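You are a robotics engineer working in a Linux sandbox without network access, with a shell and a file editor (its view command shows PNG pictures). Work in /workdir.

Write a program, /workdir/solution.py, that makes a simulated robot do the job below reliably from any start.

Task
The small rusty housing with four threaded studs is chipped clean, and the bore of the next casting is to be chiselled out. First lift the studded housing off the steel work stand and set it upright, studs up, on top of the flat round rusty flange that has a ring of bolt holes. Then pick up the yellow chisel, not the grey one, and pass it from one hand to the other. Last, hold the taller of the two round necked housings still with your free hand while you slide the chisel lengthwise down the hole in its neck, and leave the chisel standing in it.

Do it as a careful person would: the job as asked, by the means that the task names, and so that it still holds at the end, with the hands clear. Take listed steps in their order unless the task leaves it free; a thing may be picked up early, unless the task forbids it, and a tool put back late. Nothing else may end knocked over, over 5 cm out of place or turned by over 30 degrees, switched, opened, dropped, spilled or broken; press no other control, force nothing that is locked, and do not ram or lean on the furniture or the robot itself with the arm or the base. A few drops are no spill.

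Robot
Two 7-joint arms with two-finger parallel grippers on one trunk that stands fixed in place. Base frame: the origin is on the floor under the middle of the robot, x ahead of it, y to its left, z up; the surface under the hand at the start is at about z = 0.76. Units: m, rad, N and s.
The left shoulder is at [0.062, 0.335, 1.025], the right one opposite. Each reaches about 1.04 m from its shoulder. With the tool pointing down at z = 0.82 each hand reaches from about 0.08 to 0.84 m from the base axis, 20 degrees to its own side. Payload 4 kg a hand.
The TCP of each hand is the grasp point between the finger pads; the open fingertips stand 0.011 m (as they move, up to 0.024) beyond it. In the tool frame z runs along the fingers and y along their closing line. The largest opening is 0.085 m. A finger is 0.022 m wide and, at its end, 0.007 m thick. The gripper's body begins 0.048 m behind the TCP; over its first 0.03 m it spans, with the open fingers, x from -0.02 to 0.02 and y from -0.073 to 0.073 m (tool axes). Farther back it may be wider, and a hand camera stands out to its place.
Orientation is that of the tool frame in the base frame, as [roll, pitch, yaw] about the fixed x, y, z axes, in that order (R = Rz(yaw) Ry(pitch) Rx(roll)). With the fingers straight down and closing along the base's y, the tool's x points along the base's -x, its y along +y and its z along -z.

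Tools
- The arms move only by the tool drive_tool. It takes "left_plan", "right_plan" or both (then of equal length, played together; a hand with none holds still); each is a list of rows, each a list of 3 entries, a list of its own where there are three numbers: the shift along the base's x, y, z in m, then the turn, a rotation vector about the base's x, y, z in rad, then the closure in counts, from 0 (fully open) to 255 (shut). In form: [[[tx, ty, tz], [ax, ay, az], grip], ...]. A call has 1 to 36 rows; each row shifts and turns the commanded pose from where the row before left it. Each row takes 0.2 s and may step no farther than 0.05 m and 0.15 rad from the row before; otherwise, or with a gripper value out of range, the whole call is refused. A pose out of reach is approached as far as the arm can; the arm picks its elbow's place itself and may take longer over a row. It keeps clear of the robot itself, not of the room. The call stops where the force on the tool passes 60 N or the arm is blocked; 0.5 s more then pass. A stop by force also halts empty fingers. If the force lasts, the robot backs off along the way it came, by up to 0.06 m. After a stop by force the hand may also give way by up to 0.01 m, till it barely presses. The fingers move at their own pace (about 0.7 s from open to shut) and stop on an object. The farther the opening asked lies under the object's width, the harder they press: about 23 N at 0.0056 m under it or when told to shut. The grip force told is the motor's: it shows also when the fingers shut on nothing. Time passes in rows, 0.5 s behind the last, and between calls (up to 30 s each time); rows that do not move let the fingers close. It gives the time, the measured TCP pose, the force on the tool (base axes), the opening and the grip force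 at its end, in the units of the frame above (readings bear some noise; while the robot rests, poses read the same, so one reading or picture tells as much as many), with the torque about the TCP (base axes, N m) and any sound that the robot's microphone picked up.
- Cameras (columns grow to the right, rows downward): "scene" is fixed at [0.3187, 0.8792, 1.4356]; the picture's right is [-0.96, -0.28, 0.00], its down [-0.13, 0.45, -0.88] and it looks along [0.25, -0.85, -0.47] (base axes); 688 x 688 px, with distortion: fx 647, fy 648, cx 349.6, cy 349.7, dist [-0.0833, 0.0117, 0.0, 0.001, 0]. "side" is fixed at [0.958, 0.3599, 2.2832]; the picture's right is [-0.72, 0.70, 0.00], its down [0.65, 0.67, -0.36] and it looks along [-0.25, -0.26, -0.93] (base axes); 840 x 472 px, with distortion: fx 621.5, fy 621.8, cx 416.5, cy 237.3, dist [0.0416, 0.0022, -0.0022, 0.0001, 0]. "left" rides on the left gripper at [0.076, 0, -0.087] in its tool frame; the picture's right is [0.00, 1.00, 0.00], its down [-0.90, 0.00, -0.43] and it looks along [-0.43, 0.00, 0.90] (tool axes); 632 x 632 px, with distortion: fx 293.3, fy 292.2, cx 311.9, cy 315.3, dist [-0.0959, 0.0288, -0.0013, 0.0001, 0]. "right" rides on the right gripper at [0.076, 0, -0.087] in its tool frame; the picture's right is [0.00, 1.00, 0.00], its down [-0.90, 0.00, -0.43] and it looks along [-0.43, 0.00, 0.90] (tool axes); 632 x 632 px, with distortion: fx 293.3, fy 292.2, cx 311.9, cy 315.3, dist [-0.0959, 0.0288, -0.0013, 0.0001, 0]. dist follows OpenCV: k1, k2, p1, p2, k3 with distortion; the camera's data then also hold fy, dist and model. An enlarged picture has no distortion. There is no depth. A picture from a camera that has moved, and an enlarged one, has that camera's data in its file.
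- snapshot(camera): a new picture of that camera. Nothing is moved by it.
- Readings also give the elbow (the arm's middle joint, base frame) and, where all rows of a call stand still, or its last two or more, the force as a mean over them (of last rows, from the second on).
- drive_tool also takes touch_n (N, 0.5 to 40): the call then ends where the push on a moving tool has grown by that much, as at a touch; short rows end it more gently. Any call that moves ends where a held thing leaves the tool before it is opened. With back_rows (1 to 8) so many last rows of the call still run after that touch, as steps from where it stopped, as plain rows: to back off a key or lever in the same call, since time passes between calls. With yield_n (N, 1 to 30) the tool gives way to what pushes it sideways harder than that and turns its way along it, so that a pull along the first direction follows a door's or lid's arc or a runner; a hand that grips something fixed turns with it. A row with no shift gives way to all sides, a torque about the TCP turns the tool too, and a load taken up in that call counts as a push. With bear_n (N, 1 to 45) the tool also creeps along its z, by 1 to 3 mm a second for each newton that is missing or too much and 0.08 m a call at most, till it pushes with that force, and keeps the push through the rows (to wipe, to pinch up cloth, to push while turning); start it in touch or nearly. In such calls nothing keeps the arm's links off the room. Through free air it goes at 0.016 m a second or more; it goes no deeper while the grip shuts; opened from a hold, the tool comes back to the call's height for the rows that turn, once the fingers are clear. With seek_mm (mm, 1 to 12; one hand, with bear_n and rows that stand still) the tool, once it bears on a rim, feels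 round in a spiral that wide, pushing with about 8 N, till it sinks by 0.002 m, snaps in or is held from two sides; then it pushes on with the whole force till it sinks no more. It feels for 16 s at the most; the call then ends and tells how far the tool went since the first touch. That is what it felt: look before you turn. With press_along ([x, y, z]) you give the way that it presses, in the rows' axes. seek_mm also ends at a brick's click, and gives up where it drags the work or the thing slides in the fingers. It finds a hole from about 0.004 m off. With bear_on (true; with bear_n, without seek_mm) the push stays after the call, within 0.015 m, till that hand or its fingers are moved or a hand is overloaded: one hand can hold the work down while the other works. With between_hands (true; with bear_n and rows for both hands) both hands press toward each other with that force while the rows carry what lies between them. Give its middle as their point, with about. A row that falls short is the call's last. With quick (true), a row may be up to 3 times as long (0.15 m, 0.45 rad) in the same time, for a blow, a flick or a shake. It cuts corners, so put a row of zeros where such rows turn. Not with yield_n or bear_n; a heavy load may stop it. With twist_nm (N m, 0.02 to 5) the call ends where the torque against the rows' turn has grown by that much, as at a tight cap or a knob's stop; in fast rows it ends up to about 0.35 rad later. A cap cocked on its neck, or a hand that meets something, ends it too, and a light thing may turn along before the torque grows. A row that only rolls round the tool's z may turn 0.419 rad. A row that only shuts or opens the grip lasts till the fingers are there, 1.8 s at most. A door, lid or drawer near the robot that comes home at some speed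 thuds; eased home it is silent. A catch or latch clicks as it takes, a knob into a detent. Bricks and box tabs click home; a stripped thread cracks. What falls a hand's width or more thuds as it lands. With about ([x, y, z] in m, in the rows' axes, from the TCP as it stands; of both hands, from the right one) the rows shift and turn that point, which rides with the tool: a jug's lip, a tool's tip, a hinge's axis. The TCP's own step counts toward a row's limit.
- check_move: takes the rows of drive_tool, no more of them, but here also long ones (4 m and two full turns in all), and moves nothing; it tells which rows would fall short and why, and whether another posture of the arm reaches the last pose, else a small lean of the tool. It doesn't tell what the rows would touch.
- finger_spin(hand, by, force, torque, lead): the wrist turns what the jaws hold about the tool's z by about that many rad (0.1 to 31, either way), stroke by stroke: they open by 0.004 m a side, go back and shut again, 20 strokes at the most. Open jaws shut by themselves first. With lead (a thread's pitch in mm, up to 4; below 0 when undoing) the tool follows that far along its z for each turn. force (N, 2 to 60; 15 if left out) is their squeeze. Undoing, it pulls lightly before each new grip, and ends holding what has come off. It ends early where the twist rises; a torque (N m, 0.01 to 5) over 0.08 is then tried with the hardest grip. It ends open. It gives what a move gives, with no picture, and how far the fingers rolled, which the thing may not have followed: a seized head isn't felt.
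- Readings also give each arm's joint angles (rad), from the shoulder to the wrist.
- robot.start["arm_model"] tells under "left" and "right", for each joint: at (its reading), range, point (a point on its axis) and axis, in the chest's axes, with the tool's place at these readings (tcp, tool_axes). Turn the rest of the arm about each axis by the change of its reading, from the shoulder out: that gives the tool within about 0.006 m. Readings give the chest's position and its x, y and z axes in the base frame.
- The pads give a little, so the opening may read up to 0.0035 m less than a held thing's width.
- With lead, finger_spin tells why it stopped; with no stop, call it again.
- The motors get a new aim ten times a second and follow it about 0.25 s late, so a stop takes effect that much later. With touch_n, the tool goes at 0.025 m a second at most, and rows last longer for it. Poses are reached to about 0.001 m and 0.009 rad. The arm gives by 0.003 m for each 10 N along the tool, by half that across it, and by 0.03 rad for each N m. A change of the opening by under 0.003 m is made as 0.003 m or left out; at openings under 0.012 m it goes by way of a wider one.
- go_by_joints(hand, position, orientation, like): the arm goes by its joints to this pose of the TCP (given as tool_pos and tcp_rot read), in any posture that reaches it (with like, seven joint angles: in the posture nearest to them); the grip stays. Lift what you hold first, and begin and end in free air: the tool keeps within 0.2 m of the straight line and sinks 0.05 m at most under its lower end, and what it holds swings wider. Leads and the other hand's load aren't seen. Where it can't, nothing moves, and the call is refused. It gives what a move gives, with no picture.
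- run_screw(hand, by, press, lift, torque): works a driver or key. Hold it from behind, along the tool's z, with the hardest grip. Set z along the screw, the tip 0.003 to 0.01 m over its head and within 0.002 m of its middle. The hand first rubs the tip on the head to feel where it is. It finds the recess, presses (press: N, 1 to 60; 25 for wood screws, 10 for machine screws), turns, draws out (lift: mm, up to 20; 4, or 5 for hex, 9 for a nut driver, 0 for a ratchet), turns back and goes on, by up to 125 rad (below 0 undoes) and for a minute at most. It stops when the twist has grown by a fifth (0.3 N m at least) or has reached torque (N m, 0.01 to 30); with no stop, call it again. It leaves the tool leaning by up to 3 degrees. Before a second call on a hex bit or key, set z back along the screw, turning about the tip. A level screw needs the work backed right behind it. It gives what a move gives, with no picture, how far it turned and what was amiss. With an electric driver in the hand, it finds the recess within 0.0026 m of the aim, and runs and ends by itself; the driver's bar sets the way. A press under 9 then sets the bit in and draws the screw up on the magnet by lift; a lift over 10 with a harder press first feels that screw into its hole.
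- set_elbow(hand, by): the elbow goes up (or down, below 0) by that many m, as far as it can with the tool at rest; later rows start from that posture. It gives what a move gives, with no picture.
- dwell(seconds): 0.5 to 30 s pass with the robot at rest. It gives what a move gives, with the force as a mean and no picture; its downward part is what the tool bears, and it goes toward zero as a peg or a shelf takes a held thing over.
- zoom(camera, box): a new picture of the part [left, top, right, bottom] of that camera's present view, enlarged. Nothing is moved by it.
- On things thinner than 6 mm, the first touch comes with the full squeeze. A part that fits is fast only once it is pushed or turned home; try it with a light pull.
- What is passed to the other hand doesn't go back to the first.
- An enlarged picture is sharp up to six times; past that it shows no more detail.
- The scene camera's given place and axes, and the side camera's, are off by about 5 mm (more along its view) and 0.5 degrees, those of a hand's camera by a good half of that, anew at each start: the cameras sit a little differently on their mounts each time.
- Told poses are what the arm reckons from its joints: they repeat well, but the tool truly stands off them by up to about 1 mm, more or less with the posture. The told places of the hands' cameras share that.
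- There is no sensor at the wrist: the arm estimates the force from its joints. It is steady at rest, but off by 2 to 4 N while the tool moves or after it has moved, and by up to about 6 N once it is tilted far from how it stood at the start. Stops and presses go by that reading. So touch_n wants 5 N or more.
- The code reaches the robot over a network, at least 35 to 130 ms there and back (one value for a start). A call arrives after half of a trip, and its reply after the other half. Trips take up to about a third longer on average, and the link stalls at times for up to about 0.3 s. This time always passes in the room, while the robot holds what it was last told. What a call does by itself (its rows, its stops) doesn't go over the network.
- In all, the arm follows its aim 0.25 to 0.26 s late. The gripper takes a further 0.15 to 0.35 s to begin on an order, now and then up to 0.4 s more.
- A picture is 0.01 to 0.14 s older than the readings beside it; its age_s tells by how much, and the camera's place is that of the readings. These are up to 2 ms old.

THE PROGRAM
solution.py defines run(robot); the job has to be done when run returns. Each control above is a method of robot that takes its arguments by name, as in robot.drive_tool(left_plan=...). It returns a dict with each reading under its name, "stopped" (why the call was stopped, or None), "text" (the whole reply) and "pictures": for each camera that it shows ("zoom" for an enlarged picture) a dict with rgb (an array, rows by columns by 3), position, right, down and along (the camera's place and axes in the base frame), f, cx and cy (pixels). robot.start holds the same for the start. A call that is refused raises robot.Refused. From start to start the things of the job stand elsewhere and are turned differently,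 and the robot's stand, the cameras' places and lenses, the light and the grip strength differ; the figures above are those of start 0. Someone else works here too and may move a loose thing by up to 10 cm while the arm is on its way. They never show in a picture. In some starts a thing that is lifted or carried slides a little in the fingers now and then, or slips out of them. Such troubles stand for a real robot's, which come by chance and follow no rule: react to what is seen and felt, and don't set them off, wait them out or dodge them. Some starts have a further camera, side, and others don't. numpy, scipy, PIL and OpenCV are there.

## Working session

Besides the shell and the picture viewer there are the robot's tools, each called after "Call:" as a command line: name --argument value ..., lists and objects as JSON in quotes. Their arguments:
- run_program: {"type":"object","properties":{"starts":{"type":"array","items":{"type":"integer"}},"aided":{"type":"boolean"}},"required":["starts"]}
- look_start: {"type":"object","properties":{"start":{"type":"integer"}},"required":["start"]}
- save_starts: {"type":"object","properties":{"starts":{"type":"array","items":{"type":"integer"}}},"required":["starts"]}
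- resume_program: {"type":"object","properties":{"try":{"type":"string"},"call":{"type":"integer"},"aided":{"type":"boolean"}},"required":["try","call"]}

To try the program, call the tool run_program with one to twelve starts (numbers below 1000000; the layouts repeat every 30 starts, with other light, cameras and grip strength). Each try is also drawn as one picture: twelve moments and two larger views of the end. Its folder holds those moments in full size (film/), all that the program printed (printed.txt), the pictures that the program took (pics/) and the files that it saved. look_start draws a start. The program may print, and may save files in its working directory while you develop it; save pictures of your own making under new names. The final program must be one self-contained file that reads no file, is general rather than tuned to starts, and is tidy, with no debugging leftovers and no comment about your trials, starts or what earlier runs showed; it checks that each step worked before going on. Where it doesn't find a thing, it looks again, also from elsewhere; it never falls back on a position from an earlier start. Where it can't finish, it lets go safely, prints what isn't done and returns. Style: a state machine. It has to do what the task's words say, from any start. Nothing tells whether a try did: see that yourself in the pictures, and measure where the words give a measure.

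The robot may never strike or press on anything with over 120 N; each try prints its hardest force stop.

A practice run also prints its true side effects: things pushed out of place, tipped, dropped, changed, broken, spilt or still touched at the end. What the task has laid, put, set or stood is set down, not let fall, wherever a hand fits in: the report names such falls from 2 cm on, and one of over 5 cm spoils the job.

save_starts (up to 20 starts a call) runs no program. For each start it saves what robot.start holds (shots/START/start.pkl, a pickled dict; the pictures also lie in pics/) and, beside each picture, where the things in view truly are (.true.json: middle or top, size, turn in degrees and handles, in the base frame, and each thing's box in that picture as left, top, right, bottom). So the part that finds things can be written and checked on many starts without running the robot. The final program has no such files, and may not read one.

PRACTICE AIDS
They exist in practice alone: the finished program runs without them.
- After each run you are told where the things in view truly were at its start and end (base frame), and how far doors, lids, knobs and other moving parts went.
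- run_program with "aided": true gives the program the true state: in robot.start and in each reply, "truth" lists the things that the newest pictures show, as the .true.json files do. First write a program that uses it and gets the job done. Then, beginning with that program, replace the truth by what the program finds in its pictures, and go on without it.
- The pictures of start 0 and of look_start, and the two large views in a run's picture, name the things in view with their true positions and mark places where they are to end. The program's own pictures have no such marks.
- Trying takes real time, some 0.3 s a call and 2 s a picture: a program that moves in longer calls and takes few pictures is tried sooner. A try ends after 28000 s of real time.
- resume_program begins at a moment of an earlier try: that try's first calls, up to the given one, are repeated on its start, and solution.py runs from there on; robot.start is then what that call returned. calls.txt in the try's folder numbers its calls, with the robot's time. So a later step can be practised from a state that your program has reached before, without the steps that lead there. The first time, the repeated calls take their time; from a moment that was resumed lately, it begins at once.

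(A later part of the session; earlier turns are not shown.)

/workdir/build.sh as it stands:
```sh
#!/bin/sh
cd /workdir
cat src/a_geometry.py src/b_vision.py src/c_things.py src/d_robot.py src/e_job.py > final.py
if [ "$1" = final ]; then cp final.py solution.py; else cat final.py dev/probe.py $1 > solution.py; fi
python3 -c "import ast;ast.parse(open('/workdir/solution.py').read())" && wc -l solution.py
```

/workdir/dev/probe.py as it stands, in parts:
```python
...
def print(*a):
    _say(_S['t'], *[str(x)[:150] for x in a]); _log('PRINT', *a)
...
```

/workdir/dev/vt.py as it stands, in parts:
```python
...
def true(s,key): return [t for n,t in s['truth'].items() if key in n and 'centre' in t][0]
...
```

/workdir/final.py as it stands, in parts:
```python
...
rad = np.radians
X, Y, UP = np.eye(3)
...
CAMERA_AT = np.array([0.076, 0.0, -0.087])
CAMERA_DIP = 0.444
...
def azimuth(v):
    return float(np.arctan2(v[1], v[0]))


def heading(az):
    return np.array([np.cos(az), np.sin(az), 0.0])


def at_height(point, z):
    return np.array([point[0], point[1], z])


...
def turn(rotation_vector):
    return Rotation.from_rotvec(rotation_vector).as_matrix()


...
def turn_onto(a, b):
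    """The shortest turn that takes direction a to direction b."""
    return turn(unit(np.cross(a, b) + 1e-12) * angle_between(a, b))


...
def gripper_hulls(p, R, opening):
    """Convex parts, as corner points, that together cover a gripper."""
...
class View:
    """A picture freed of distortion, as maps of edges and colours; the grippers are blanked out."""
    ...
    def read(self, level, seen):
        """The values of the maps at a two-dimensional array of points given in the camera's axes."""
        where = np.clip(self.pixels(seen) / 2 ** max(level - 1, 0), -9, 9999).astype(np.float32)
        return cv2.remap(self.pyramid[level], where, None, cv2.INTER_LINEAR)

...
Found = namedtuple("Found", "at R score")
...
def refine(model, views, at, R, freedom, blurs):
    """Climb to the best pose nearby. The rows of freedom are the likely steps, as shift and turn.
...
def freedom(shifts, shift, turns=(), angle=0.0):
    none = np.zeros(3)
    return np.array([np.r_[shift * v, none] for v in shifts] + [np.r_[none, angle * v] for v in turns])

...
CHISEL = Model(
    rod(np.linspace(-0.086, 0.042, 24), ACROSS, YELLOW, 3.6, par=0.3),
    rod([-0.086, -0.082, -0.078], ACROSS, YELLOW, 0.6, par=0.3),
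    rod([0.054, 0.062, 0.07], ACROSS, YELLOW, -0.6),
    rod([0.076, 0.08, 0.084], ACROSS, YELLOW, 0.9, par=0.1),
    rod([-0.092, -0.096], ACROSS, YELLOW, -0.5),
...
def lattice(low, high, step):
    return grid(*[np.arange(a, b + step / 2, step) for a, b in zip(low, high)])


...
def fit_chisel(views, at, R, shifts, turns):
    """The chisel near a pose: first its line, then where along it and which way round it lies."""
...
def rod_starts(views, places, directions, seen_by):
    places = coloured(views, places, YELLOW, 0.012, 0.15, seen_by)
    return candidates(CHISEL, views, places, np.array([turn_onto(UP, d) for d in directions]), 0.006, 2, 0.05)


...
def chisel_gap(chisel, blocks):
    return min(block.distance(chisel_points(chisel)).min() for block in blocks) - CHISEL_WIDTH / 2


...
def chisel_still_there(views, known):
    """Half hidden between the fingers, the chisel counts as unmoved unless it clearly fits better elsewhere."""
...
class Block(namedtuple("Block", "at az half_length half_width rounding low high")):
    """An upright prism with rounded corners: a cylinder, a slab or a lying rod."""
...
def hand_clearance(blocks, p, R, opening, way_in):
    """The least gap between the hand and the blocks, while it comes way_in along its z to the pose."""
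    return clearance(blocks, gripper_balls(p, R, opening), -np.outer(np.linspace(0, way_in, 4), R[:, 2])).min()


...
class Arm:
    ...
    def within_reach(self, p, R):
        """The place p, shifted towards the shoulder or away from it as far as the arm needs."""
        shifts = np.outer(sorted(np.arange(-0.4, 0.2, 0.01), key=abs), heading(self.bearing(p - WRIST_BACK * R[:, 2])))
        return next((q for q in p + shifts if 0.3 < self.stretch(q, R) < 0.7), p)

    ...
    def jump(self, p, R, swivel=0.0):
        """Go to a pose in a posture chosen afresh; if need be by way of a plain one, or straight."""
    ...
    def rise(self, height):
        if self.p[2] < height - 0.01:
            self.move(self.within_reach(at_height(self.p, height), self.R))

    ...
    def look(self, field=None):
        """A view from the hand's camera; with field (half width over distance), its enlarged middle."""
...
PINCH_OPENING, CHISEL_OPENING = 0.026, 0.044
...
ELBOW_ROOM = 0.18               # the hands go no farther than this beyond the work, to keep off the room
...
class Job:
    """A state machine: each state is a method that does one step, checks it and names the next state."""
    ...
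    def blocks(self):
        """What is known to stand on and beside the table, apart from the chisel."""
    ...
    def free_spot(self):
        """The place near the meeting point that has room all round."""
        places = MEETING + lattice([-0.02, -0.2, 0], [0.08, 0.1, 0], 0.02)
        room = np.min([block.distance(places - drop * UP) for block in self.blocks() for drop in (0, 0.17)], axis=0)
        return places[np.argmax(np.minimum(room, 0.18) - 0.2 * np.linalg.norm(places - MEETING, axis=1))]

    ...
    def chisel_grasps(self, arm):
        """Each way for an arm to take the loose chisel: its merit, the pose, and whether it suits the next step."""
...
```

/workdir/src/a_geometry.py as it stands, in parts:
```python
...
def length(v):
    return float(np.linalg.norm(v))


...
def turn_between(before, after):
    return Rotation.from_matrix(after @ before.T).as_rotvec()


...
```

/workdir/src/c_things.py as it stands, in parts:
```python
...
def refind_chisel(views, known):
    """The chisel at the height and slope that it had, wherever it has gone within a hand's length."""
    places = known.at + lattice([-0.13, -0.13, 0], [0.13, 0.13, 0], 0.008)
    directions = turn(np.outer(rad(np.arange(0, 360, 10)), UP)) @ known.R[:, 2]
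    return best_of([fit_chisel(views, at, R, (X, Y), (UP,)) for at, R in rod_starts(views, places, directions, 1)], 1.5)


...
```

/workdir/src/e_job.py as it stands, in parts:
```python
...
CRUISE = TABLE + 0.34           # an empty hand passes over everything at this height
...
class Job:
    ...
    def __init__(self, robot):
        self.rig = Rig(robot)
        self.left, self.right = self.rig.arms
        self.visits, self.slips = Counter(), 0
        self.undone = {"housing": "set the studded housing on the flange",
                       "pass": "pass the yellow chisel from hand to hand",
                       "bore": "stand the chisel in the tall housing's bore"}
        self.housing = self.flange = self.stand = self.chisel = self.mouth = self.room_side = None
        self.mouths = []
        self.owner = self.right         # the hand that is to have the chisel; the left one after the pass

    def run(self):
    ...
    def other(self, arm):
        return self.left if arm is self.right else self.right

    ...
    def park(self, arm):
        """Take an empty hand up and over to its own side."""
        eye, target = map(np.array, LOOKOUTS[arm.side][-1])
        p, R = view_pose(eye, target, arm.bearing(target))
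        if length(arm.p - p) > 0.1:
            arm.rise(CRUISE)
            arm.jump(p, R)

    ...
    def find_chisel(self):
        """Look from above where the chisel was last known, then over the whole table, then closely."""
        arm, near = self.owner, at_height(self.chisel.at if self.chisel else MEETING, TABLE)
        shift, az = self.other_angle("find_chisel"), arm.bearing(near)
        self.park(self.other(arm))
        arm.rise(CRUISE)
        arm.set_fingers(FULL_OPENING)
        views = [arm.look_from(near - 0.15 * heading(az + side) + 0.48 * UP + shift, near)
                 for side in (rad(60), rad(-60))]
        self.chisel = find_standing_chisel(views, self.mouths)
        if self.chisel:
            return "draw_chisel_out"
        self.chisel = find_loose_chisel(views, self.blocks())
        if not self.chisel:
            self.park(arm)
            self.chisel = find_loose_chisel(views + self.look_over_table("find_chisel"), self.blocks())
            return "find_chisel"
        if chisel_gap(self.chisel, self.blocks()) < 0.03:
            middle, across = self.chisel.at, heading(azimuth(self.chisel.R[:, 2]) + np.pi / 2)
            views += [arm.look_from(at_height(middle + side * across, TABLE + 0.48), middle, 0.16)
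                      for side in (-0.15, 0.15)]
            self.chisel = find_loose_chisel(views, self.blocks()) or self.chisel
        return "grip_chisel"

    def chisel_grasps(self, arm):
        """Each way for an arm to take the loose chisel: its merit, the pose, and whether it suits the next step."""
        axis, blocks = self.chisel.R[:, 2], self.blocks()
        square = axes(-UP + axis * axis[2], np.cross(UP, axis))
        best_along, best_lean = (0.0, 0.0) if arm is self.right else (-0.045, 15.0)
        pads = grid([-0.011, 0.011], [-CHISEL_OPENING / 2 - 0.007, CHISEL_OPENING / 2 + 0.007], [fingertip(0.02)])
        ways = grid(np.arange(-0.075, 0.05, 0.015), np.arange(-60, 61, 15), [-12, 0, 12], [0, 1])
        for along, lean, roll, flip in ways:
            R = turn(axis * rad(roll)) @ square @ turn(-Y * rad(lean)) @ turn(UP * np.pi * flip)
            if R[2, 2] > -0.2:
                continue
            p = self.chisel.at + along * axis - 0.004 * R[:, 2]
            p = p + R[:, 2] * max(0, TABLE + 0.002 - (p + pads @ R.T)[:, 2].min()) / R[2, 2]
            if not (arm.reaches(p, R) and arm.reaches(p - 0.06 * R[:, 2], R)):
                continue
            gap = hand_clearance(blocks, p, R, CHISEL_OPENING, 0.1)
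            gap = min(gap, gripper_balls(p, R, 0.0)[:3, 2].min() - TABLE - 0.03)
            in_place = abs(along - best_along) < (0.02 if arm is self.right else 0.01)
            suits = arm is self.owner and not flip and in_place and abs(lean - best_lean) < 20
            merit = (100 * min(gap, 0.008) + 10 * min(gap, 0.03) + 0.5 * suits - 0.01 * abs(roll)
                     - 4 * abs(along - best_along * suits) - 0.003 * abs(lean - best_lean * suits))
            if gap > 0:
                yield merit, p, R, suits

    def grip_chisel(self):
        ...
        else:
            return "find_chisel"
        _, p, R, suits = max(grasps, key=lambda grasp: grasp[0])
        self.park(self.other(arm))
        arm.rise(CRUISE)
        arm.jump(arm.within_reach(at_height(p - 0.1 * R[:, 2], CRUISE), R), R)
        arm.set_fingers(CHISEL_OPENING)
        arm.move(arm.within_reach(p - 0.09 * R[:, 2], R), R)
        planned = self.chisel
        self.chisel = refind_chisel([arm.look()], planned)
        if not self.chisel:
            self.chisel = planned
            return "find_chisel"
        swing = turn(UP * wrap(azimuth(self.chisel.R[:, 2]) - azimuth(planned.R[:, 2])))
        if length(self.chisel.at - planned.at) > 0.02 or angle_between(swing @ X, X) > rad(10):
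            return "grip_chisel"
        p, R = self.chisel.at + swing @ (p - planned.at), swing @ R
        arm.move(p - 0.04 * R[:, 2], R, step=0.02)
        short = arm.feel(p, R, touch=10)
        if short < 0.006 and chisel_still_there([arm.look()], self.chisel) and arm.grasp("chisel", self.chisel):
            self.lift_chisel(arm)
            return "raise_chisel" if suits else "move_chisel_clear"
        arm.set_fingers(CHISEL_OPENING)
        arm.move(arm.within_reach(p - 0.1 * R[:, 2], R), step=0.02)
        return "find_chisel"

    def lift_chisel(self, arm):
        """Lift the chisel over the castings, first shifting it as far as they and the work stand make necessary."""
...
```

```bash
cd /workdir && python3 - <<'E'
import cv2,numpy as np
P='runs/029_start9038/pics/'
ims=[cv2.resize(cv2.imread(P+n),(632,632)) for n in ('103_zoom.png','106_zoom.png','111_left.png')]
cv2.imwrite('view/a.png',np.hstack(ims))
E
cat runs/029_start9038/pics/111_left.json
```

```text
{"position": [0.5317, 0.0485, 0.9028], "right": [-0.6725, 0.74, 0.0002], "down": [0.4189, 0.3805, 0.8245], "along": [0.6101, 0.5545, -0.5659], "f": 293.3, "cx": 311.9, "cy": 315.3, "fy": 292.2, "dist": [-0.0959, 0.0288, -0.0013, 0.0001, 0], "model": "radial", "age_s": 0.044}
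```

View /workdir/view/a.png

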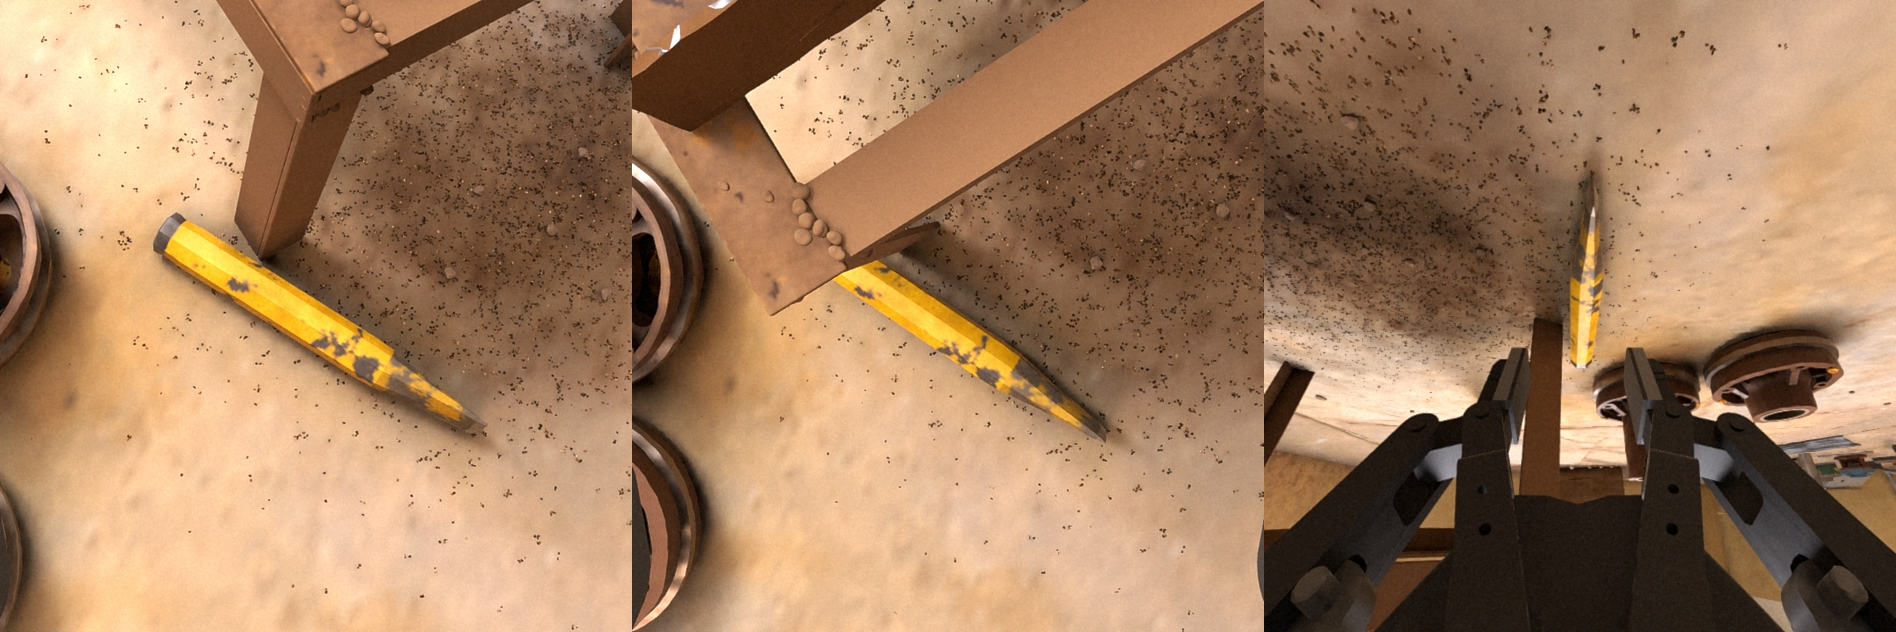

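```bash
cd /workdir && cat > /tmp/t9.py <<'E'
import json,sys
exec(open('/workdir/final.py').read())
np.set_printoptions(precision=3,suppress=True)
P='runs/029_start9038/pics/'
def load(n,opening=0.044):
    pic=json.load(open(P+n+'.json')); pic['rgb']=cv2.imread(P+n+'.png')[...,::-1]
    C=np.array([pic['right'],pic['down'],pic['along']]).T
    Ct=np.array([[0,1,0],[-np.cos(CAMERA_DIP),0,-np.sin(CAMERA_DIP)],[-np.sin(CAMERA_DIP),0,np.cos(CAMERA_DIP)]]).T
    R=C@Ct.T; p=np.array(pic['position'])-R@CAMERA_AT
    return View(pic,gripper_hulls(p,R,opening)),p,R
known=Found(np.array([0.658,0.172,0.771]),turn_onto(UP,heading(rad(-139))),0)
for n in ('111_left','128_left','144_left','160_left'):
    v,p,R=load(n); print(n,p,R[:,2],R[:,0])
    places = known.at + lattice([-0.13, -0.13, 0], [0.13, 0.13, 0], 0.008)
    directions = turn(np.outer(rad(np.arange(0, 360, 10)), UP)) @ known.R[:, 2]
    for at,R0 in rod_starts([v],places,directions,1):
        f=fit_chisel([v],at,R0,(X,Y),(UP,)); print('  start',at,R0[:,2],'->',f.at,f.R[:,2],round(f.score,2))
    now = refine(CHISEL, [v], known.at, known.R, freedom((X, Y), 0.001, (UP,), 0.01), (0.0015, 0.001)); print('  local',now.at,now.R[:,2],round(now.score,2))
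    f=fit_chisel([v],known.at,known.R,(X,Y),(UP,)); print('  fit from known',f.at,f.R[:,2],round(f.score,2), chisel_still_there([v],known))
E
python3 /tmp/t9.py
```

```text
111_left [0.613 0.122 0.866] [ 0.371  0.337 -0.865] [-0.64  -0.582 -0.501]
  start [0.672 0.178 0.771] [-0.629 -0.777  0.   ] -> [0.672 0.182 0.771] [-0.742 -0.671  0.   ] 1.11
  start [0.704 0.218 0.771] [ 0.629  0.777 -0.   ] -> [0.672 0.183 0.771] [-0.747 -0.665  0.   ] 1.05
  local [0.672 0.183 0.771] [-0.741 -0.672  0.   ] 1.11
  fit from known [0.672 0.183 0.771] [-0.741 -0.672  0.   ] 1.11 True
128_left [0.611 0.122 0.866] [ 0.372  0.335 -0.866] [-0.643 -0.579 -0.5  ]
  start [0.672 0.178 0.771] [-0.629 -0.777  0.   ] -> [0.672 0.182 0.771] [-0.739 -0.674  0.   ] 1.08
  start [0.704 0.218 0.771] [ 0.629  0.777 -0.   ] -> [0.672 0.182 0.771] [-0.742 -0.671  0.   ] 1.05
  local [0.672 0.182 0.771] [-0.742 -0.67   0.   ] 1.06
  fit from known [0.672 0.182 0.771] [-0.739 -0.674  0.   ] 1.07 True
144_left [0.611 0.122 0.866] [ 0.371  0.336 -0.866] [-0.638 -0.585 -0.5  ]
  start [0.672 0.178 0.771] [-0.629 -0.777  0.   ] -> [0.671 0.183 0.771] [-0.75  -0.661  0.   ] 0.97
  start [0.704 0.218 0.771] [ 0.629  0.777 -0.   ] -> [0.671 0.184 0.771] [-0.74  -0.672  0.   ] 0.79
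  local [0.672 0.182 0.771] [-0.742 -0.67   0.   ] 1.03
  fit from known [0.672 0.182 0.771] [-0.741 -0.671  0.   ] 1.03 True
160_left [0.612 0.122 0.866] [ 0.373  0.339 -0.863] [-0.639 -0.581 -0.504]
  start [0.672 0.178 0.771] [-0.629 -0.777  0.   ] -> [0.673 0.177 0.771] [-0.656 -0.755  0.   ] 0.49
  start [0.704 0.218 0.771] [ 0.629  0.777 -0.   ] -> [0.67  0.183 0.771] [-0.731 -0.682  0.   ] 0.69
  local [0.671 0.183 0.771] [-0.751 -0.661  0.   ] 0.92
  fit from known [0.671 0.183 0.771] [-0.757 -0.653  0.   ] 0.96 True
```

```bash
cd /workdir && cat dev/mkinject.py; cat /tmp/s6.py | head -40; grep -h -A14 "hold_casting: the chisel slipped" runs/0[12]*/log.txt | grep -m0 x; python3 - <<'E'
import glob,re
for f in sorted(glob.glob('/workdir/runs/0[12]*/log.txt')):
    L=open(f).read().split('\n')
    for i,l in enumerate(L):
        if 'PRINT hold_casting: the chisel slipped' in l:
            at=[x for x in L[:i] if x.startswith('#') and ' left [' in x][-1].split(' left ')[1].split(' F')[0]
            n=[x for x in L[i:] if 'find_standing_chisel ->' in x or 'find_loose_chisel ->' in x]
            print(f.split('/')[3],at,n[0].split('true')[1][:42] if n else '')
E
```

```text
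# usage: mkinject.py START:state:n:fraction[,state:n:fraction...] ...   -> dev/inject.py
import sys,json,glob
plan={}
for a in sys.argv[1:]:
    i,rest=a.split(':',1)
    for g in sorted(glob.glob(f'/workdir/shots/{int(i)%30}/pics/*.true.json')):
        d=json.load(open(g)); T=d if isinstance(d,list) else d.get('things',d)
        y=[t for t in T if 'yellow' in t['name']]
        if y: break
    plan[tuple(y[0]['centre'][:2])]=[(s.split(':')[0],int(s.split(':')[1]),float(s.split(':')[2])) for s in rest.split(',')]
open('/workdir/dev/inject.py','w').write(f'''
# practice only: let the load go at chosen moments, to exercise the recovery
_PLAN = {plan!r}
class _Clumsy:
    def __init__(s, real):
        s.real, s.start, s.Refused, s.count, s.mark = real, real.start, real.Refused, 0, None
        y = [t for t in real.start['truth'] if 'yellow' in t['name']][0]['centre']
        s.todo = list(min(_PLAN.items(), key=lambda kv: np.hypot(kv[0][0] - y[0], kv[0][1] - y[1]))[1])
    def __getattr__(s, name): return getattr(s.real, name)
    def drive_tool(s, **k):
        h = 'left' if 'left_plan' in k else 'right'; rows = k[h + '_plan']
        arm = [a for a in _S['job'].rig.arms if a.side == h][0]
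        if s.mark != len(_S['path']): s.mark, s.count = len(_S['path']), 0
        if s.todo and arm.load and _S['state'] == s.todo[0][0] and any(rows[0][0] + rows[0][1]):
            s.count += 1
            if s.count == s.todo[0][1]:
                f = s.todo.pop(0)[2]; n = max(1, int(len(rows) * f))
                r = s.real.drive_tool(**{{h + '_plan': rows[:n]}})
                _say('INJECT', _S['state'], h, r[h + '_tool_pos']); _log('INJECT')
                s.real.drive_tool(**{{h + '_plan': [[[0, 0, 0], [0, 0, 0], int(255 * (1 - (arm.opening + 0.014) / 0.085))]]}})
                if arm.load.name == 'housing': s.real.drive_tool(**{{h + '_plan': [[(-0.02 * arm.R[:, 2]).tolist(), (0.14 * np.cross(UP, arm.R[:, 2])).tolist(), 150]] * 3}}); _S['n'] += 1
                s.real.dwell(seconds=2.0); _S['n'] += 3
                return s.real.drive_tool(**{{h + '_plan': [[[0, 0, 0], [0, 0, 0], 255]]}})
        return s.real.drive_tool(**k)
_run2 = run
def run(robot): _run2(_Clumsy(robot))
''')
exec(open('/workdir/final.py').read())
import pickle,json,glob
class Fake: Refused=Exception
mount_error=lambda *a: np.zeros(3)
rng=np.random.default_rng(0)
for i in range(30):
    r=Fake(); r.start=pickle.load(open(f'/workdir/shots/{i}/start.pkl','rb'))
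    T={}
    for g in glob.glob(f'/workdir/shots/{i}/pics/*.true.json'):
        d=json.load(open(g))
        for t in (d if isinstance(d,list) else d.get('things',d)): T[t['name']]=t
    j=Job(r); f=np.array(T['adapter flange']['centre']); c=T['yellow cold chisel']
    j.flange=Found(at_height(f,0.79),np.eye(3),0); j.right.load=Load('housing',np.array([0,0.0045,0.042]),np.eye(3))
    j.chisel=Found(np.array(c['centre']),turn_onto(UP,heading(rad(c['yaw']))),0)
    az=j.setting_direction(); p,R=j.setting_pose(az)
    print(i,f[:2],c['centre'][:2],c['yaw'],'az %.0f'%np.degrees(az),'gap %.0f'%(1000*hand_clearance([lying_rod(j.chisel)],p,R,PINCH_OPENING,0.06)),'stretch %.2f'%j.right.stretch(p-0.065*R[:,2],R),p.round(3))
011_start10 [0.654, 0.352, 1.085]  [0.701, 0.427, 0.796] y-130.0 t109 (6.2s)
012_start15 [0.549, 0.057, 1.09]  [0.662, 0.028, 0.771] y-158.0 t180 (0.7s)
020_start1 [0.61, 0.228, 1.087]  [0.54, 0.152, 0.771] y46.0 t180 (0.6s)
020_start2 [0.644, 0.3, 1.086]  [0.73, 0.169, 0.771] y137.0 t136 (4.8s)
020_start3 [0.684, 0.383, 1.084]  [0.656, 0.339, 0.809] y43.0 t180 (5.5s)
021_start12 [0.633, 0.298, 1.086]  [0.559, 0.223, 0.771] y43.0 t180 (0.6s)
021_start16 [0.657, 0.326, 1.084]  [0.685, 0.234, 0.772] y105.0 t90 (6.4s)
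021_start2 [0.646, 0.3, 1.086]  [0.7, 0.195, 0.771] y134.0 t180 (6.7s)
022_start8 [0.68, 0.425, 1.09]  [0.664, 0.358, 0.797] y69.0 t33 (0.3s)
023_start11 [0.668, 0.401, 1.089]  [0.611, 0.254, 0.771] y137.0 t44 (0.3s)
023_start13 [0.657, 0.325, 1.088]  [0.659, 0.226, 0.772] y87.0 t90 (0.3s)
023_start14 [0.625, 0.269, 1.089]  [0.666, 0.226, 0.855] y134.0 t91 (0.3s)
023_start18 [0.73, 0.429, 1.088]  [0.703, 0.339, 0.793] y62.0 t165 (0.4s)
023_start8 [0.679, 0.425, 1.088]  [0.666, 0.346, 0.796] y81.0 t123 (0.4s)
024_start14 [0.624, 0.269, 1.089]  [0.55, 0.201, 0.771] y41.0 t180 (0.3s)
024_start15 [0.616, 0.284, 1.09]  [0.694, 0.286, 0.771] y-153.0 t0 (0.3s)
024_start20 [0.578, 0.147, 1.085]  [0.663, 0.191, 0.771] y-171.0 t44 (0.3s)
024_start20 [0.538, 0.071, 1.073]  [0.475, 0.126, 0.771] y-41.0 t180 (0.3s)
024_start21 [0.636, 0.295, 1.086]  [0.559, 0.223, 0.771] y42.0 t180 (0.3s)
024_start23 [0.645, 0.299, 1.084]  [0.744, 0.225, 0.771] y178.0 t44 (0.3s)
025_start51 [0.6, 0.234, 1.086]  [0.605, 0.191, 0.771] y-179.0 t0 (0.3s)
026_start60 [0.633, 0.287, 1.088]  [0.651, 0.324, 0.788] y-111.0 t16 (0.2s)
026_start60 [0.579, 0.186, 1.075]  [0.492, 0.197, 0.771] y-39.0 t136 (0.3s)
026_start60 [0.605, 0.257, 1.075]  [0.637, 0.291, 0.775] y-111.0 t8 (0.3s)
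027_start75 [0.631, 0.319, 1.083]  [0.716, 0.301, 0.771] y-175.0 t0 (0.3s)
027_start78 [0.613, 0.186, 1.088]  [0.679, 0.223, 0.771] y-137.0 t0 (0.3s)
028_start86 [0.595, 0.198, 1.086]  [0.649, 0.244, 0.771] y-115.0 t44 (0.3s)
028_start88 [0.608, 0.226, 1.086]  [0.585, 0.285, 0.789] y-85.0 t18 (0.3s)
```

```bash
cd /workdir && cat > /tmp/mc.py <<'E'
exec(open('/workdir/final.py').read())
import pickle,json,glob,sys
np.set_printoptions(precision=3,suppress=True)
class Fake: Refused=Exception
mount_error=lambda *a: np.zeros(3)
rng=np.random.default_rng(int(sys.argv[1]))
def job(i):
    r=Fake(); r.start=pickle.load(open(f'/workdir/shots/{i}/start.pkl','rb')); T={}
    for g in glob.glob(f'/workdir/shots/{i}/pics/*.true.json'):
        d=json.load(open(g))
        for t in (d if isinstance(d,list) else d.get('things',d)): T[t['name']]=t
    j=Job(r); f=np.array(T['adapter flange']['centre']); d=at_height(f-[0.693,-0.411,0],0)
    j.flange=Found(at_height(f,0.79),np.eye(3),0); j.housing=Found(at_height(f,0.8435),np.eye(3),0); j.undone.pop('housing')
    j.mouths=[Found(np.array([0.744,0.363,0.878])+d,np.eye(3),0),Found(np.array([0.605,0.411,0.828])+d,np.eye(3),0)]; j.mouth=j.mouths[0]
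    j.stand=Found(np.array([0.87,0.092,0.955])+d,turn(UP*rad(-75)),0)
    j.room_side=Block(np.array([0.0,f[1]-ELBOW_ROOM-1,0]),0.,2.,1.,0.,0.,3.); j.owner=j.left
    return j,d
J=[job(i) for i in (0,2,7,9,18)]
n=bad=0; gaps=[]
while n<int(sys.argv[2]):
    j,d=J[rng.integers(len(J))]
    a=j.free_spot(); b=j.mouth.at+0.09*heading(rad(135)); q=a+(b-a)*rng.random()
    az=rng.uniform(-np.pi,np.pi); c=at_height(q-0.09*heading(az)+0.035*rng.normal(size=3),0.771)
    j.chisel=Found(c,turn_onto(UP,heading(az+0.4*rng.normal())),0)
    if chisel_gap(j.chisel,j.blocks())<-0.003: continue
    n+=1; G=list(j.chisel_grasps(j.left))
    if not G: bad+=1; print('none',c-d,round(np.degrees(azimuth(j.chisel.R[:,2]))),d[:2],round(chisel_gap(j.chisel,j.blocks()),3))
    else:
        m,p,R,s=max(G,key=lambda g:g[0]); gaps.append((hand_clearance(j.blocks(),p,R,CHISEL_OPENING,0.1),s,len(G)))
g=np.array(gaps,float); print(n,'no grasp',bad,'gap<4mm',(g[:,0]<0.004).sum(),'suits',g[:,1].mean())
E
time python3 /tmp/mc.py 0 300
```

```text
none [0.764 0.199 0.771] 159 [ 0.   -0.05] 0.005
300 no grasp 1 gap<4mm 0 suits 0.7959866220735786
real	0m45.335s
user	0m44.893s
sys	0m0.086s
```

```bash
cd /workdir && python3 - <<'E'
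def sub(p,*pairs):
    s=open(p).read()
    for old,new in pairs:
        assert s.count(old)==1,(p,old)
        s=s.replace(old,new)
    open(p,'w').write(s)
sub('src/e_job.py',
('''        self.mouths = []
''','''        self.mouths = []
        self.vain_grasps = []           # since the chisel was last held: where it lay, and how the hand was turned
'''),
('''    def chisel_grasps(self, arm):
''','''    def tried_in_vain(self, R):
        """How often a hand turned about like this has failed to take the chisel where it now lies."""
        return sum(max(0.0, 1 - length(turn_between(tried, R)) / rad(45))
                   for at, tried in self.vain_grasps if length(at - self.chisel.at) < 0.03)

    def chisel_grasps(self, arm):
'''),
('''                yield merit, p, R, suits
''','''                yield merit - 0.5 * self.tried_in_vain(R), p, R, suits
'''),
('''        self.park(self.other(arm))
        arm.rise(CRUISE)
        arm.jump(arm.within_reach(at_height(p - 0.1 * R[:, 2], CRUISE), R), R)
''','''        self.vain_grasps.append((self.chisel.at, R))
        self.park(self.other(arm))
        arm.rise(CRUISE)
        arm.jump(arm.within_reach(at_height(p - 0.1 * R[:, 2], CRUISE), R), R)
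'''),
('''        planned = self.chisel
        self.chisel = refind_chisel([arm.look()], planned)
        if not self.chisel:
            self.chisel = planned
            return "find_chisel"
''','''        planned, views = self.chisel, [arm.look()]
        seen = refind_chisel(views, planned)
        if not (seen or chisel_still_there(views, planned)):
            return "find_chisel"
        self.chisel = seen or planned
'''),
('''            self.lift_chisel(arm)
''','''            self.vain_grasps.clear()
            self.lift_chisel(arm)
'''))
E
python3 dev/mkinject.py 8:none:1:0.5 1:hold_casting:2:0.25 2:hold_casting:2:0.35 5:hold_casting:2:0.45 7:hold_casting:2:0.55 9:hold_casting:2:0.4 11:hold_casting:2:0.65 12:hold_casting:2:0.3 && ./build.sh dev/inject.py
```

```text
1551 solution.py
```

Call:
run_program --starts '[9038,91,92,95,97,99,101,102]' --aided true

```text
start 9038: the program ran to its end; ended at 215 s after 92 calls; force stops 0; side effects: none; picture: runs/030_start9038/film.png
truly, at the start (base frame, m): studded suction housing middle [0.873, 0.053, 1.022], turned -87.0 degrees; adapter flange middle [0.693, -0.411, 0.775], turned -82.0 degrees; yellow cold chisel middle [0.493, -0.124, 0.771], turned 1.0 degrees; tall bearing housing middle [0.744, 0.363, 0.819], turned -65.0 degrees; tall housing bush top [0.744, 0.363, 0.76], turned -90.0 degrees
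truly, at the end (base frame, m): studded suction housing middle [0.698, -0.41, 0.827], turned -147.0 degrees; adapter flange middle [0.693, -0.411, 0.775], turned -82.0 degrees; yellow cold chisel middle [0.744, 0.361, 0.858], turned 46.0 degrees; tall bearing housing middle [0.743, 0.362, 0.819], turned -66.0 degrees; tall housing bush top [0.743, 0.362, 0.76], turned -91.0 degrees; scale flake middle [0.806, 0.182, 0.967], turned -70.0 degrees; short bearing housing middle [0.605, 0.411, 0.794], turned -43.0 degrees; scale flake middle [0.848, 0.188, 0.967], turned 20.0 degrees; steel work stand middle [0.87, 0.092, 0.892], turned -75.0 degrees; rust flake middle [0.551, 0.669, 0.762], turned 103.0 degrees; rust flake middle [1.013, 0.314, 0.762], turned 87.0 degrees
truly, parts that move: lattice gate turns from 32 (shut) to -35 (open) degrees: 0 at the start, 0 to 0 on the way, 0 at the end; slatted gate leaf turns from 0 (shut) to 170 (open) degrees: 0 at the start, 0 to 0 on the way, 0 at the end
214.3 The job is done.

start 91: the program ran to its end; ended at 668 s after 313 calls; force stops 0; side effects: none; picture: runs/030_start91/film.png
truly, at the start (base frame, m): studded suction housing middle [0.873, 0.053, 1.022], turned -87.0 degrees; adapter flange middle [0.693, -0.411, 0.775], turned -82.0 degrees; yellow cold chisel middle [0.465, -0.378, 0.771], turned -3.0 degrees; tall bearing housing middle [0.744, 0.363, 0.819], turned -65.0 degrees; tall housing bush top [0.744, 0.363, 0.76], turned -90.0 degrees
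truly, at the end (base frame, m): studded suction housing middle [0.694, -0.416, 0.827], turned -150.0 degrees; adapter flange middle [0.693, -0.411, 0.775], turned -82.0 degrees; yellow cold chisel middle [0.743, 0.362, 0.858], turned -44.0 degrees; tall bearing housing middle [0.741, 0.364, 0.819], turned -68.0 degrees; tall housing bush top [0.741, 0.364, 0.76], turned -93.0 degrees; short bearing housing middle [0.605, 0.411, 0.794], turned -43.0 degrees; steel work stand middle [0.87, 0.092, 0.892], turned -75.0 degrees; rust flake middle [1.013, 0.314, 0.762], turned 87.0 degrees
truly, parts that move: lattice gate turns from 32 (shut) to -35 (open) degrees: 0 at the start, 0 to 0 on the way, 0 at the end; slatted gate leaf turns from 0 (shut) to 170 (open) degrees: 0 at the start, 0 to 0 on the way, 0 at the end
144.8 raise_chisel: the chisel slipped out of the right hand
179.0 grip_chisel: the chisel slipped out of the right hand
INJECT hold_casting left [0.5788, 0.1452, 1.0878]
248.3 hold_casting: the chisel slipped out of the left hand
297.4 raise_chisel: the chisel slipped out of the left hand
352.3 hold_casting: the chisel slipped out of the left hand
405.6 OUT OF REACH raise_chisel
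405.6 raise_chisel: go_by_joints was refused: it found no way there; nothing moved
406.6 OUT OF REACH recover
409.5 OUT OF REACH raise_chisel
409.5 raise_chisel: go_by_joints was refused: it found no way there; nothing moved
410.5 OUT OF REACH recover
410.5 recover: the chisel slipped out of the left hand
412.8 OUT OF REACH recover
414.8 OUT OF REACH recover
416.7 OUT OF REACH find_chisel
471.1 hold_casting: the chisel slipped out of the left hand
518.7 grip_chisel: the chisel slipped out of the left hand
576.2 raise_chisel: the chisel slipped out of the left hand
667.5 The job is done.
repeats {'grip_chisel': 10, 'raise_chisel': 9, 'recover': 11, 'find_chisel': 9, 'inspect_chisel': 4, 'hold_casting': 4}

start 92: the program ran to its end; ended at 325 s after 154 calls; force stops 0; side effects: none; picture: runs/030_start92/film.png
truly, at the start (base frame, m): studded suction housing middle [0.872, 0.003, 1.022], turned -87.0 degrees; adapter flange middle [0.693, -0.461, 0.775], turned -82.0 degrees; yellow cold chisel middle [0.493, -0.44, 0.771], turned 176.0 degrees; tall bearing housing middle [0.744, 0.313, 0.819], turned -65.0 degrees; tall housing bush top [0.744, 0.313, 0.76], turned -90.0 degrees
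truly, at the end (base frame, m): studded suction housing middle [0.694, -0.461, 0.827], turned -150.0 degrees; adapter flange middle [0.693, -0.461, 0.775], turned -82.0 degrees; yellow cold chisel middle [0.743, 0.313, 0.858], turned -46.0 degrees; tall bearing housing middle [0.744, 0.313, 0.819], turned -65.0 degrees; tall housing bush top [0.744, 0.313, 0.76], turned -90.0 degrees; short bearing housing middle [0.605, 0.361, 0.794], turned -43.0 degrees; steel work stand middle [0.87, 0.042, 0.892], turned -75.0 degrees; rust flake middle [1.013, 0.264, 0.762], turned 87.0 degrees
truly, parts that move: lattice gate turns from 32 (shut) to -35 (open) degrees: 0 at the start, 0 to 0 on the way, 0 at the end; slatted gate leaf turns from 0 (shut) to 170 (open) degrees: 0 at the start, 0 to 0 on the way, 0 at the end
INJECT hold_casting left [0.5814, 0.1677, 1.0885]
189.9 hold_casting: the chisel slipped out of the left hand
324.7 The job is done.
repeats {'grip_chisel': 4, 'find_chisel': 3, 'raise_chisel': 2, 'inspect_chisel': 2, 'hold_casting': 2}

start 95: the program ran to its end; ended at 270 s after 125 calls; force stops 0; side effects: none; picture: runs/030_start95/film.png
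truly, at the start (base frame, m): studded suction housing middle [0.873, 0.053, 1.022], turned -87.0 degrees; adapter flange middle [0.693, -0.411, 0.775], turned -82.0 degrees; yellow cold chisel middle [0.512, -0.052, 0.771], turned 168.0 degrees; tall bearing housing middle [0.744, 0.363, 0.819], turned -65.0 degrees; tall housing bush top [0.744, 0.363, 0.76], turned -90.0 degrees
truly, at the end (base frame, m): studded suction housing middle [0.693, -0.407, 0.827], turned -151.0 degrees; adapter flange middle [0.693, -0.411, 0.775], turned -82.0 degrees; yellow cold chisel middle [0.738, 0.369, 0.857], turned -45.0 degrees; tall bearing housing middle [0.742, 0.363, 0.819], turned -66.0 degrees; tall housing bush top [0.742, 0.363, 0.76], turned -91.0 degrees; short bearing housing middle [0.605, 0.411, 0.794], turned -43.0 degrees; steel work stand middle [0.87, 0.092, 0.892], turned -75.0 degrees; rust flake middle [0.551, 0.669, 0.762], turned 103.0 degrees; rust flake middle [1.013, 0.314, 0.762], turned 87.0 degrees
truly, parts that move: lattice gate turns from 32 (shut) to -35 (open) degrees: 0 at the start, 0 to 0 on the way, 0 at the end; slatted gate leaf turns from 0 (shut) to 170 (open) degrees: 0 at the start, 0 to 0 on the way, 0 at the end
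INJECT hold_casting left [0.6002, 0.2035, 1.0873]
170.9 hold_casting: the chisel slipped out of the left hand
270.2 The job is done.
repeats {'grip_chisel': 2, 'raise_chisel': 2, 'inspect_chisel': 2, 'hold_casting': 2}

start 97: the program ran to its end; ended at 461 s after 206 calls; force stops 0; side effects: none; picture: runs/030_start97/film.png
truly, at the start (base frame, m): studded suction housing middle [0.873, 0.103, 1.022], turned -87.0 degrees; adapter flange middle [0.693, -0.361, 0.775], turned -82.0 degrees; yellow cold chisel middle [0.425, -0.169, 0.771], turned -116.0 degrees; tall bearing housing middle [0.744, 0.413, 0.819], turned -65.0 degrees; tall housing bush top [0.744, 0.413, 0.76], turned -90.0 degrees
truly, at the end (base frame, m): studded suction housing middle [0.691, -0.357, 0.827], turned -150.0 degrees; adapter flange middle [0.693, -0.361, 0.775], turned -82.0 degrees; yellow cold chisel middle [0.749, 0.408, 0.858], turned 137.0 degrees; tall bearing housing middle [0.743, 0.412, 0.819], turned -69.0 degrees; tall housing bush top [0.743, 0.412, 0.76], turned -94.0 degrees; short bearing housing middle [0.605, 0.461, 0.794], turned -43.0 degrees; steel work stand middle [0.87, 0.142, 0.892], turned -75.0 degrees; rust flake middle [0.551, 0.719, 0.762], turned 103.0 degrees; rust flake middle [1.013, 0.364, 0.762], turned 87.0 degrees
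truly, parts that move: lattice gate turns from 32 (shut) to -35 (open) degrees: 0 at the start, 0 to 0 on the way, 0 at the end; slatted gate leaf turns from 0 (shut) to 170 (open) degrees: 0 at the start, 0 to 0 on the way, 0 at the end
INJECT hold_casting left [0.6206, 0.2812, 1.0878]
170.7 hold_casting: the chisel slipped out of the left hand
251.1 grip_chisel: the chisel slipped out of the left hand
460.3 The job is done.
repeats {'grip_chisel': 7, 'raise_chisel': 2, 'inspect_chisel': 2, 'hold_casting': 2, 'recover': 2, 'find_chisel': 5}

start 99: the program ran to its end; ended at 474 s after 209 calls; force stops 0; side effects: none; picture: runs/030_start99/film.png
truly, at the start (base frame, m): studded suction housing middle [0.922, 0.003, 1.022], turned -87.0 degrees; adapter flange middle [0.743, -0.461, 0.775], turned -82.0 degrees; yellow cold chisel middle [0.635, -0.084, 0.771], turned 104.0 degrees; tall bearing housing middle [0.794, 0.313, 0.819], turned -65.0 degrees; tall housing bush top [0.794, 0.313, 0.76], turned -90.0 degrees
truly, at the end (base frame, m): studded suction housing middle [0.751, -0.463, 0.827], turned -144.0 degrees; adapter flange middle [0.743, -0.461, 0.775], turned -82.0 degrees; yellow cold chisel middle [0.789, 0.321, 0.858], turned -48.0 degrees; tall bearing housing middle [0.792, 0.314, 0.819], turned -64.0 degrees; tall housing bush top [0.792, 0.314, 0.76], turned -89.0 degrees; short bearing housing middle [0.655, 0.361, 0.794], turned -43.0 degrees; scale flake middle [0.898, 0.138, 0.967], turned 20.0 degrees; steel work stand middle [0.92, 0.042, 0.892], turned -75.0 degrees; rust flake middle [0.601, 0.619, 0.762], turned 103.0 degrees; rust flake middle [0.567, 0.761, 0.762], turned 56.0 degrees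; rust flake middle [1.063, 0.264, 0.762], turned 87.0 degrees
truly, parts that move: lattice gate turns from 32 (shut) to -35 (open) degrees: 0 at the start, 0 to 0 on the way, 0 at the end; slatted gate leaf turns from 0 (shut) to 170 (open) degrees: 0 at the start, 0 to 0 on the way, 0 at the end
INJECT hold_casting left [0.6214, 0.1824, 1.0872]
175.2 hold_casting: the chisel slipped out of the left hand
242.2 hold_casting: the chisel slipped out of the left hand
290.1 grip_chisel: the chisel slipped out of the left hand
331.7 grip_chisel: the chisel slipped out of the left hand
370.9 grip_chisel: the chisel slipped out of the left hand
474.1 The job is done.
repeats {'grip_chisel': 6, 'raise_chisel': 3, 'inspect_chisel': 3, 'hold_casting': 3, 'recover': 5, 'find_chisel': 5}

start 101: the program ran to its end; ended at 281 s after 125 calls; force stops 0; side effects: none; picture: runs/030_start101/film.png
truly, at the start (base frame, m): studded suction housing middle [0.873, 0.053, 1.022], turned -87.0 degrees; adapter flange middle [0.693, -0.411, 0.775], turned -82.0 degrees; yellow cold chisel middle [0.505, -0.192, 0.771], turned 102.0 degrees; tall bearing housing middle [0.744, 0.363, 0.819], turned -65.0 degrees; tall housing bush top [0.744, 0.363, 0.76], turned -90.0 degrees
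truly, at the end (base frame, m): studded suction housing middle [0.692, -0.408, 0.827], turned -150.0 degrees; adapter flange middle [0.693, -0.411, 0.775], turned -82.0 degrees; yellow cold chisel middle [0.747, 0.358, 0.858], turned 135.0 degrees; tall bearing housing middle [0.742, 0.363, 0.819], turned -69.0 degrees; short bearing housing middle [0.605, 0.411, 0.794], turned -43.0 degrees; scale flake middle [0.806, 0.182, 0.967], turned -70.0 degrees; steel work stand middle [0.87, 0.092, 0.892], turned -75.0 degrees; rust flake middle [0.551, 0.669, 0.762], turned 103.0 degrees; rust flake middle [1.013, 0.314, 0.762], turned 87.0 degrees
truly, parts that move: lattice gate turns from 32 (shut) to -35 (open) degrees: 0 at the start, 0 to 0 on the way, 0 at the end; slatted gate leaf turns from 0 (shut) to 170 (open) degrees: 0 at the start, 0 to 0 on the way, 0 at the end
INJECT hold_casting left [0.6281, 0.2876, 1.0851]
170.5 hold_casting: the chisel slipped out of the left hand
280.3 The job is done.
repeats {'grip_chisel': 2, 'raise_chisel': 2, 'inspect_chisel': 2, 'hold_casting': 2}

start 102: the program ran to its end; ended at 431 s after 195 calls; force stops 0; side effects: none; picture: runs/030_start102/film.png
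truly, at the start (base frame, m): studded suction housing middle [0.873, 0.053, 1.022], turned -87.0 degrees; adapter flange middle [0.693, -0.411, 0.775], turned -82.0 degrees; yellow cold chisel middle [0.512, 0.007, 0.771], turned 138.0 degrees; tall bearing housing middle [0.744, 0.363, 0.819], turned -65.0 degrees; tall housing bush top [0.744, 0.363, 0.76], turned -90.0 degrees
truly, at the end (base frame, m): studded suction housing middle [0.693, -0.408, 0.827], turned -150.0 degrees; adapter flange middle [0.693, -0.411, 0.775], turned -82.0 degrees; yellow cold chisel middle [0.737, 0.368, 0.857], turned -45.0 degrees; tall bearing housing middle [0.742, 0.363, 0.819], turned -66.0 degrees; tall housing bush top [0.742, 0.363, 0.76], turned -91.0 degrees; short bearing housing middle [0.605, 0.411, 0.794], turned -43.0 degrees; steel work stand middle [0.87, 0.092, 0.892], turned -75.0 degrees; rust flake middle [0.551, 0.669, 0.762], turned 103.0 degrees; rust flake middle [0.672, 0.089, 0.761], turned 178.0 degrees; rust flake middle [1.013, 0.314, 0.762], turned 87.0 degrees
truly, parts that move: lattice gate turns from 32 (shut) to -35 (open) degrees: 0 at the start, 0 to 0 on the way, 0 at the end; slatted gate leaf turns from 0 (shut) to 170 (open) degrees: 0 at the start, 0 to 0 on the way, 0 at the end
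INJECT hold_casting left [0.5827, 0.1458, 1.0898]
176.6 hold_casting: the chisel slipped out of the left hand
240.4 hold_casting: the chisel slipped out of the left hand
313.6 raise_chisel: the chisel slipped out of the left hand
431.1 The job is done.
repeats {'grip_chisel': 5, 'raise_chisel': 4, 'inspect_chisel': 3, 'hold_casting': 3, 'recover': 3, 'find_chisel': 4}
```

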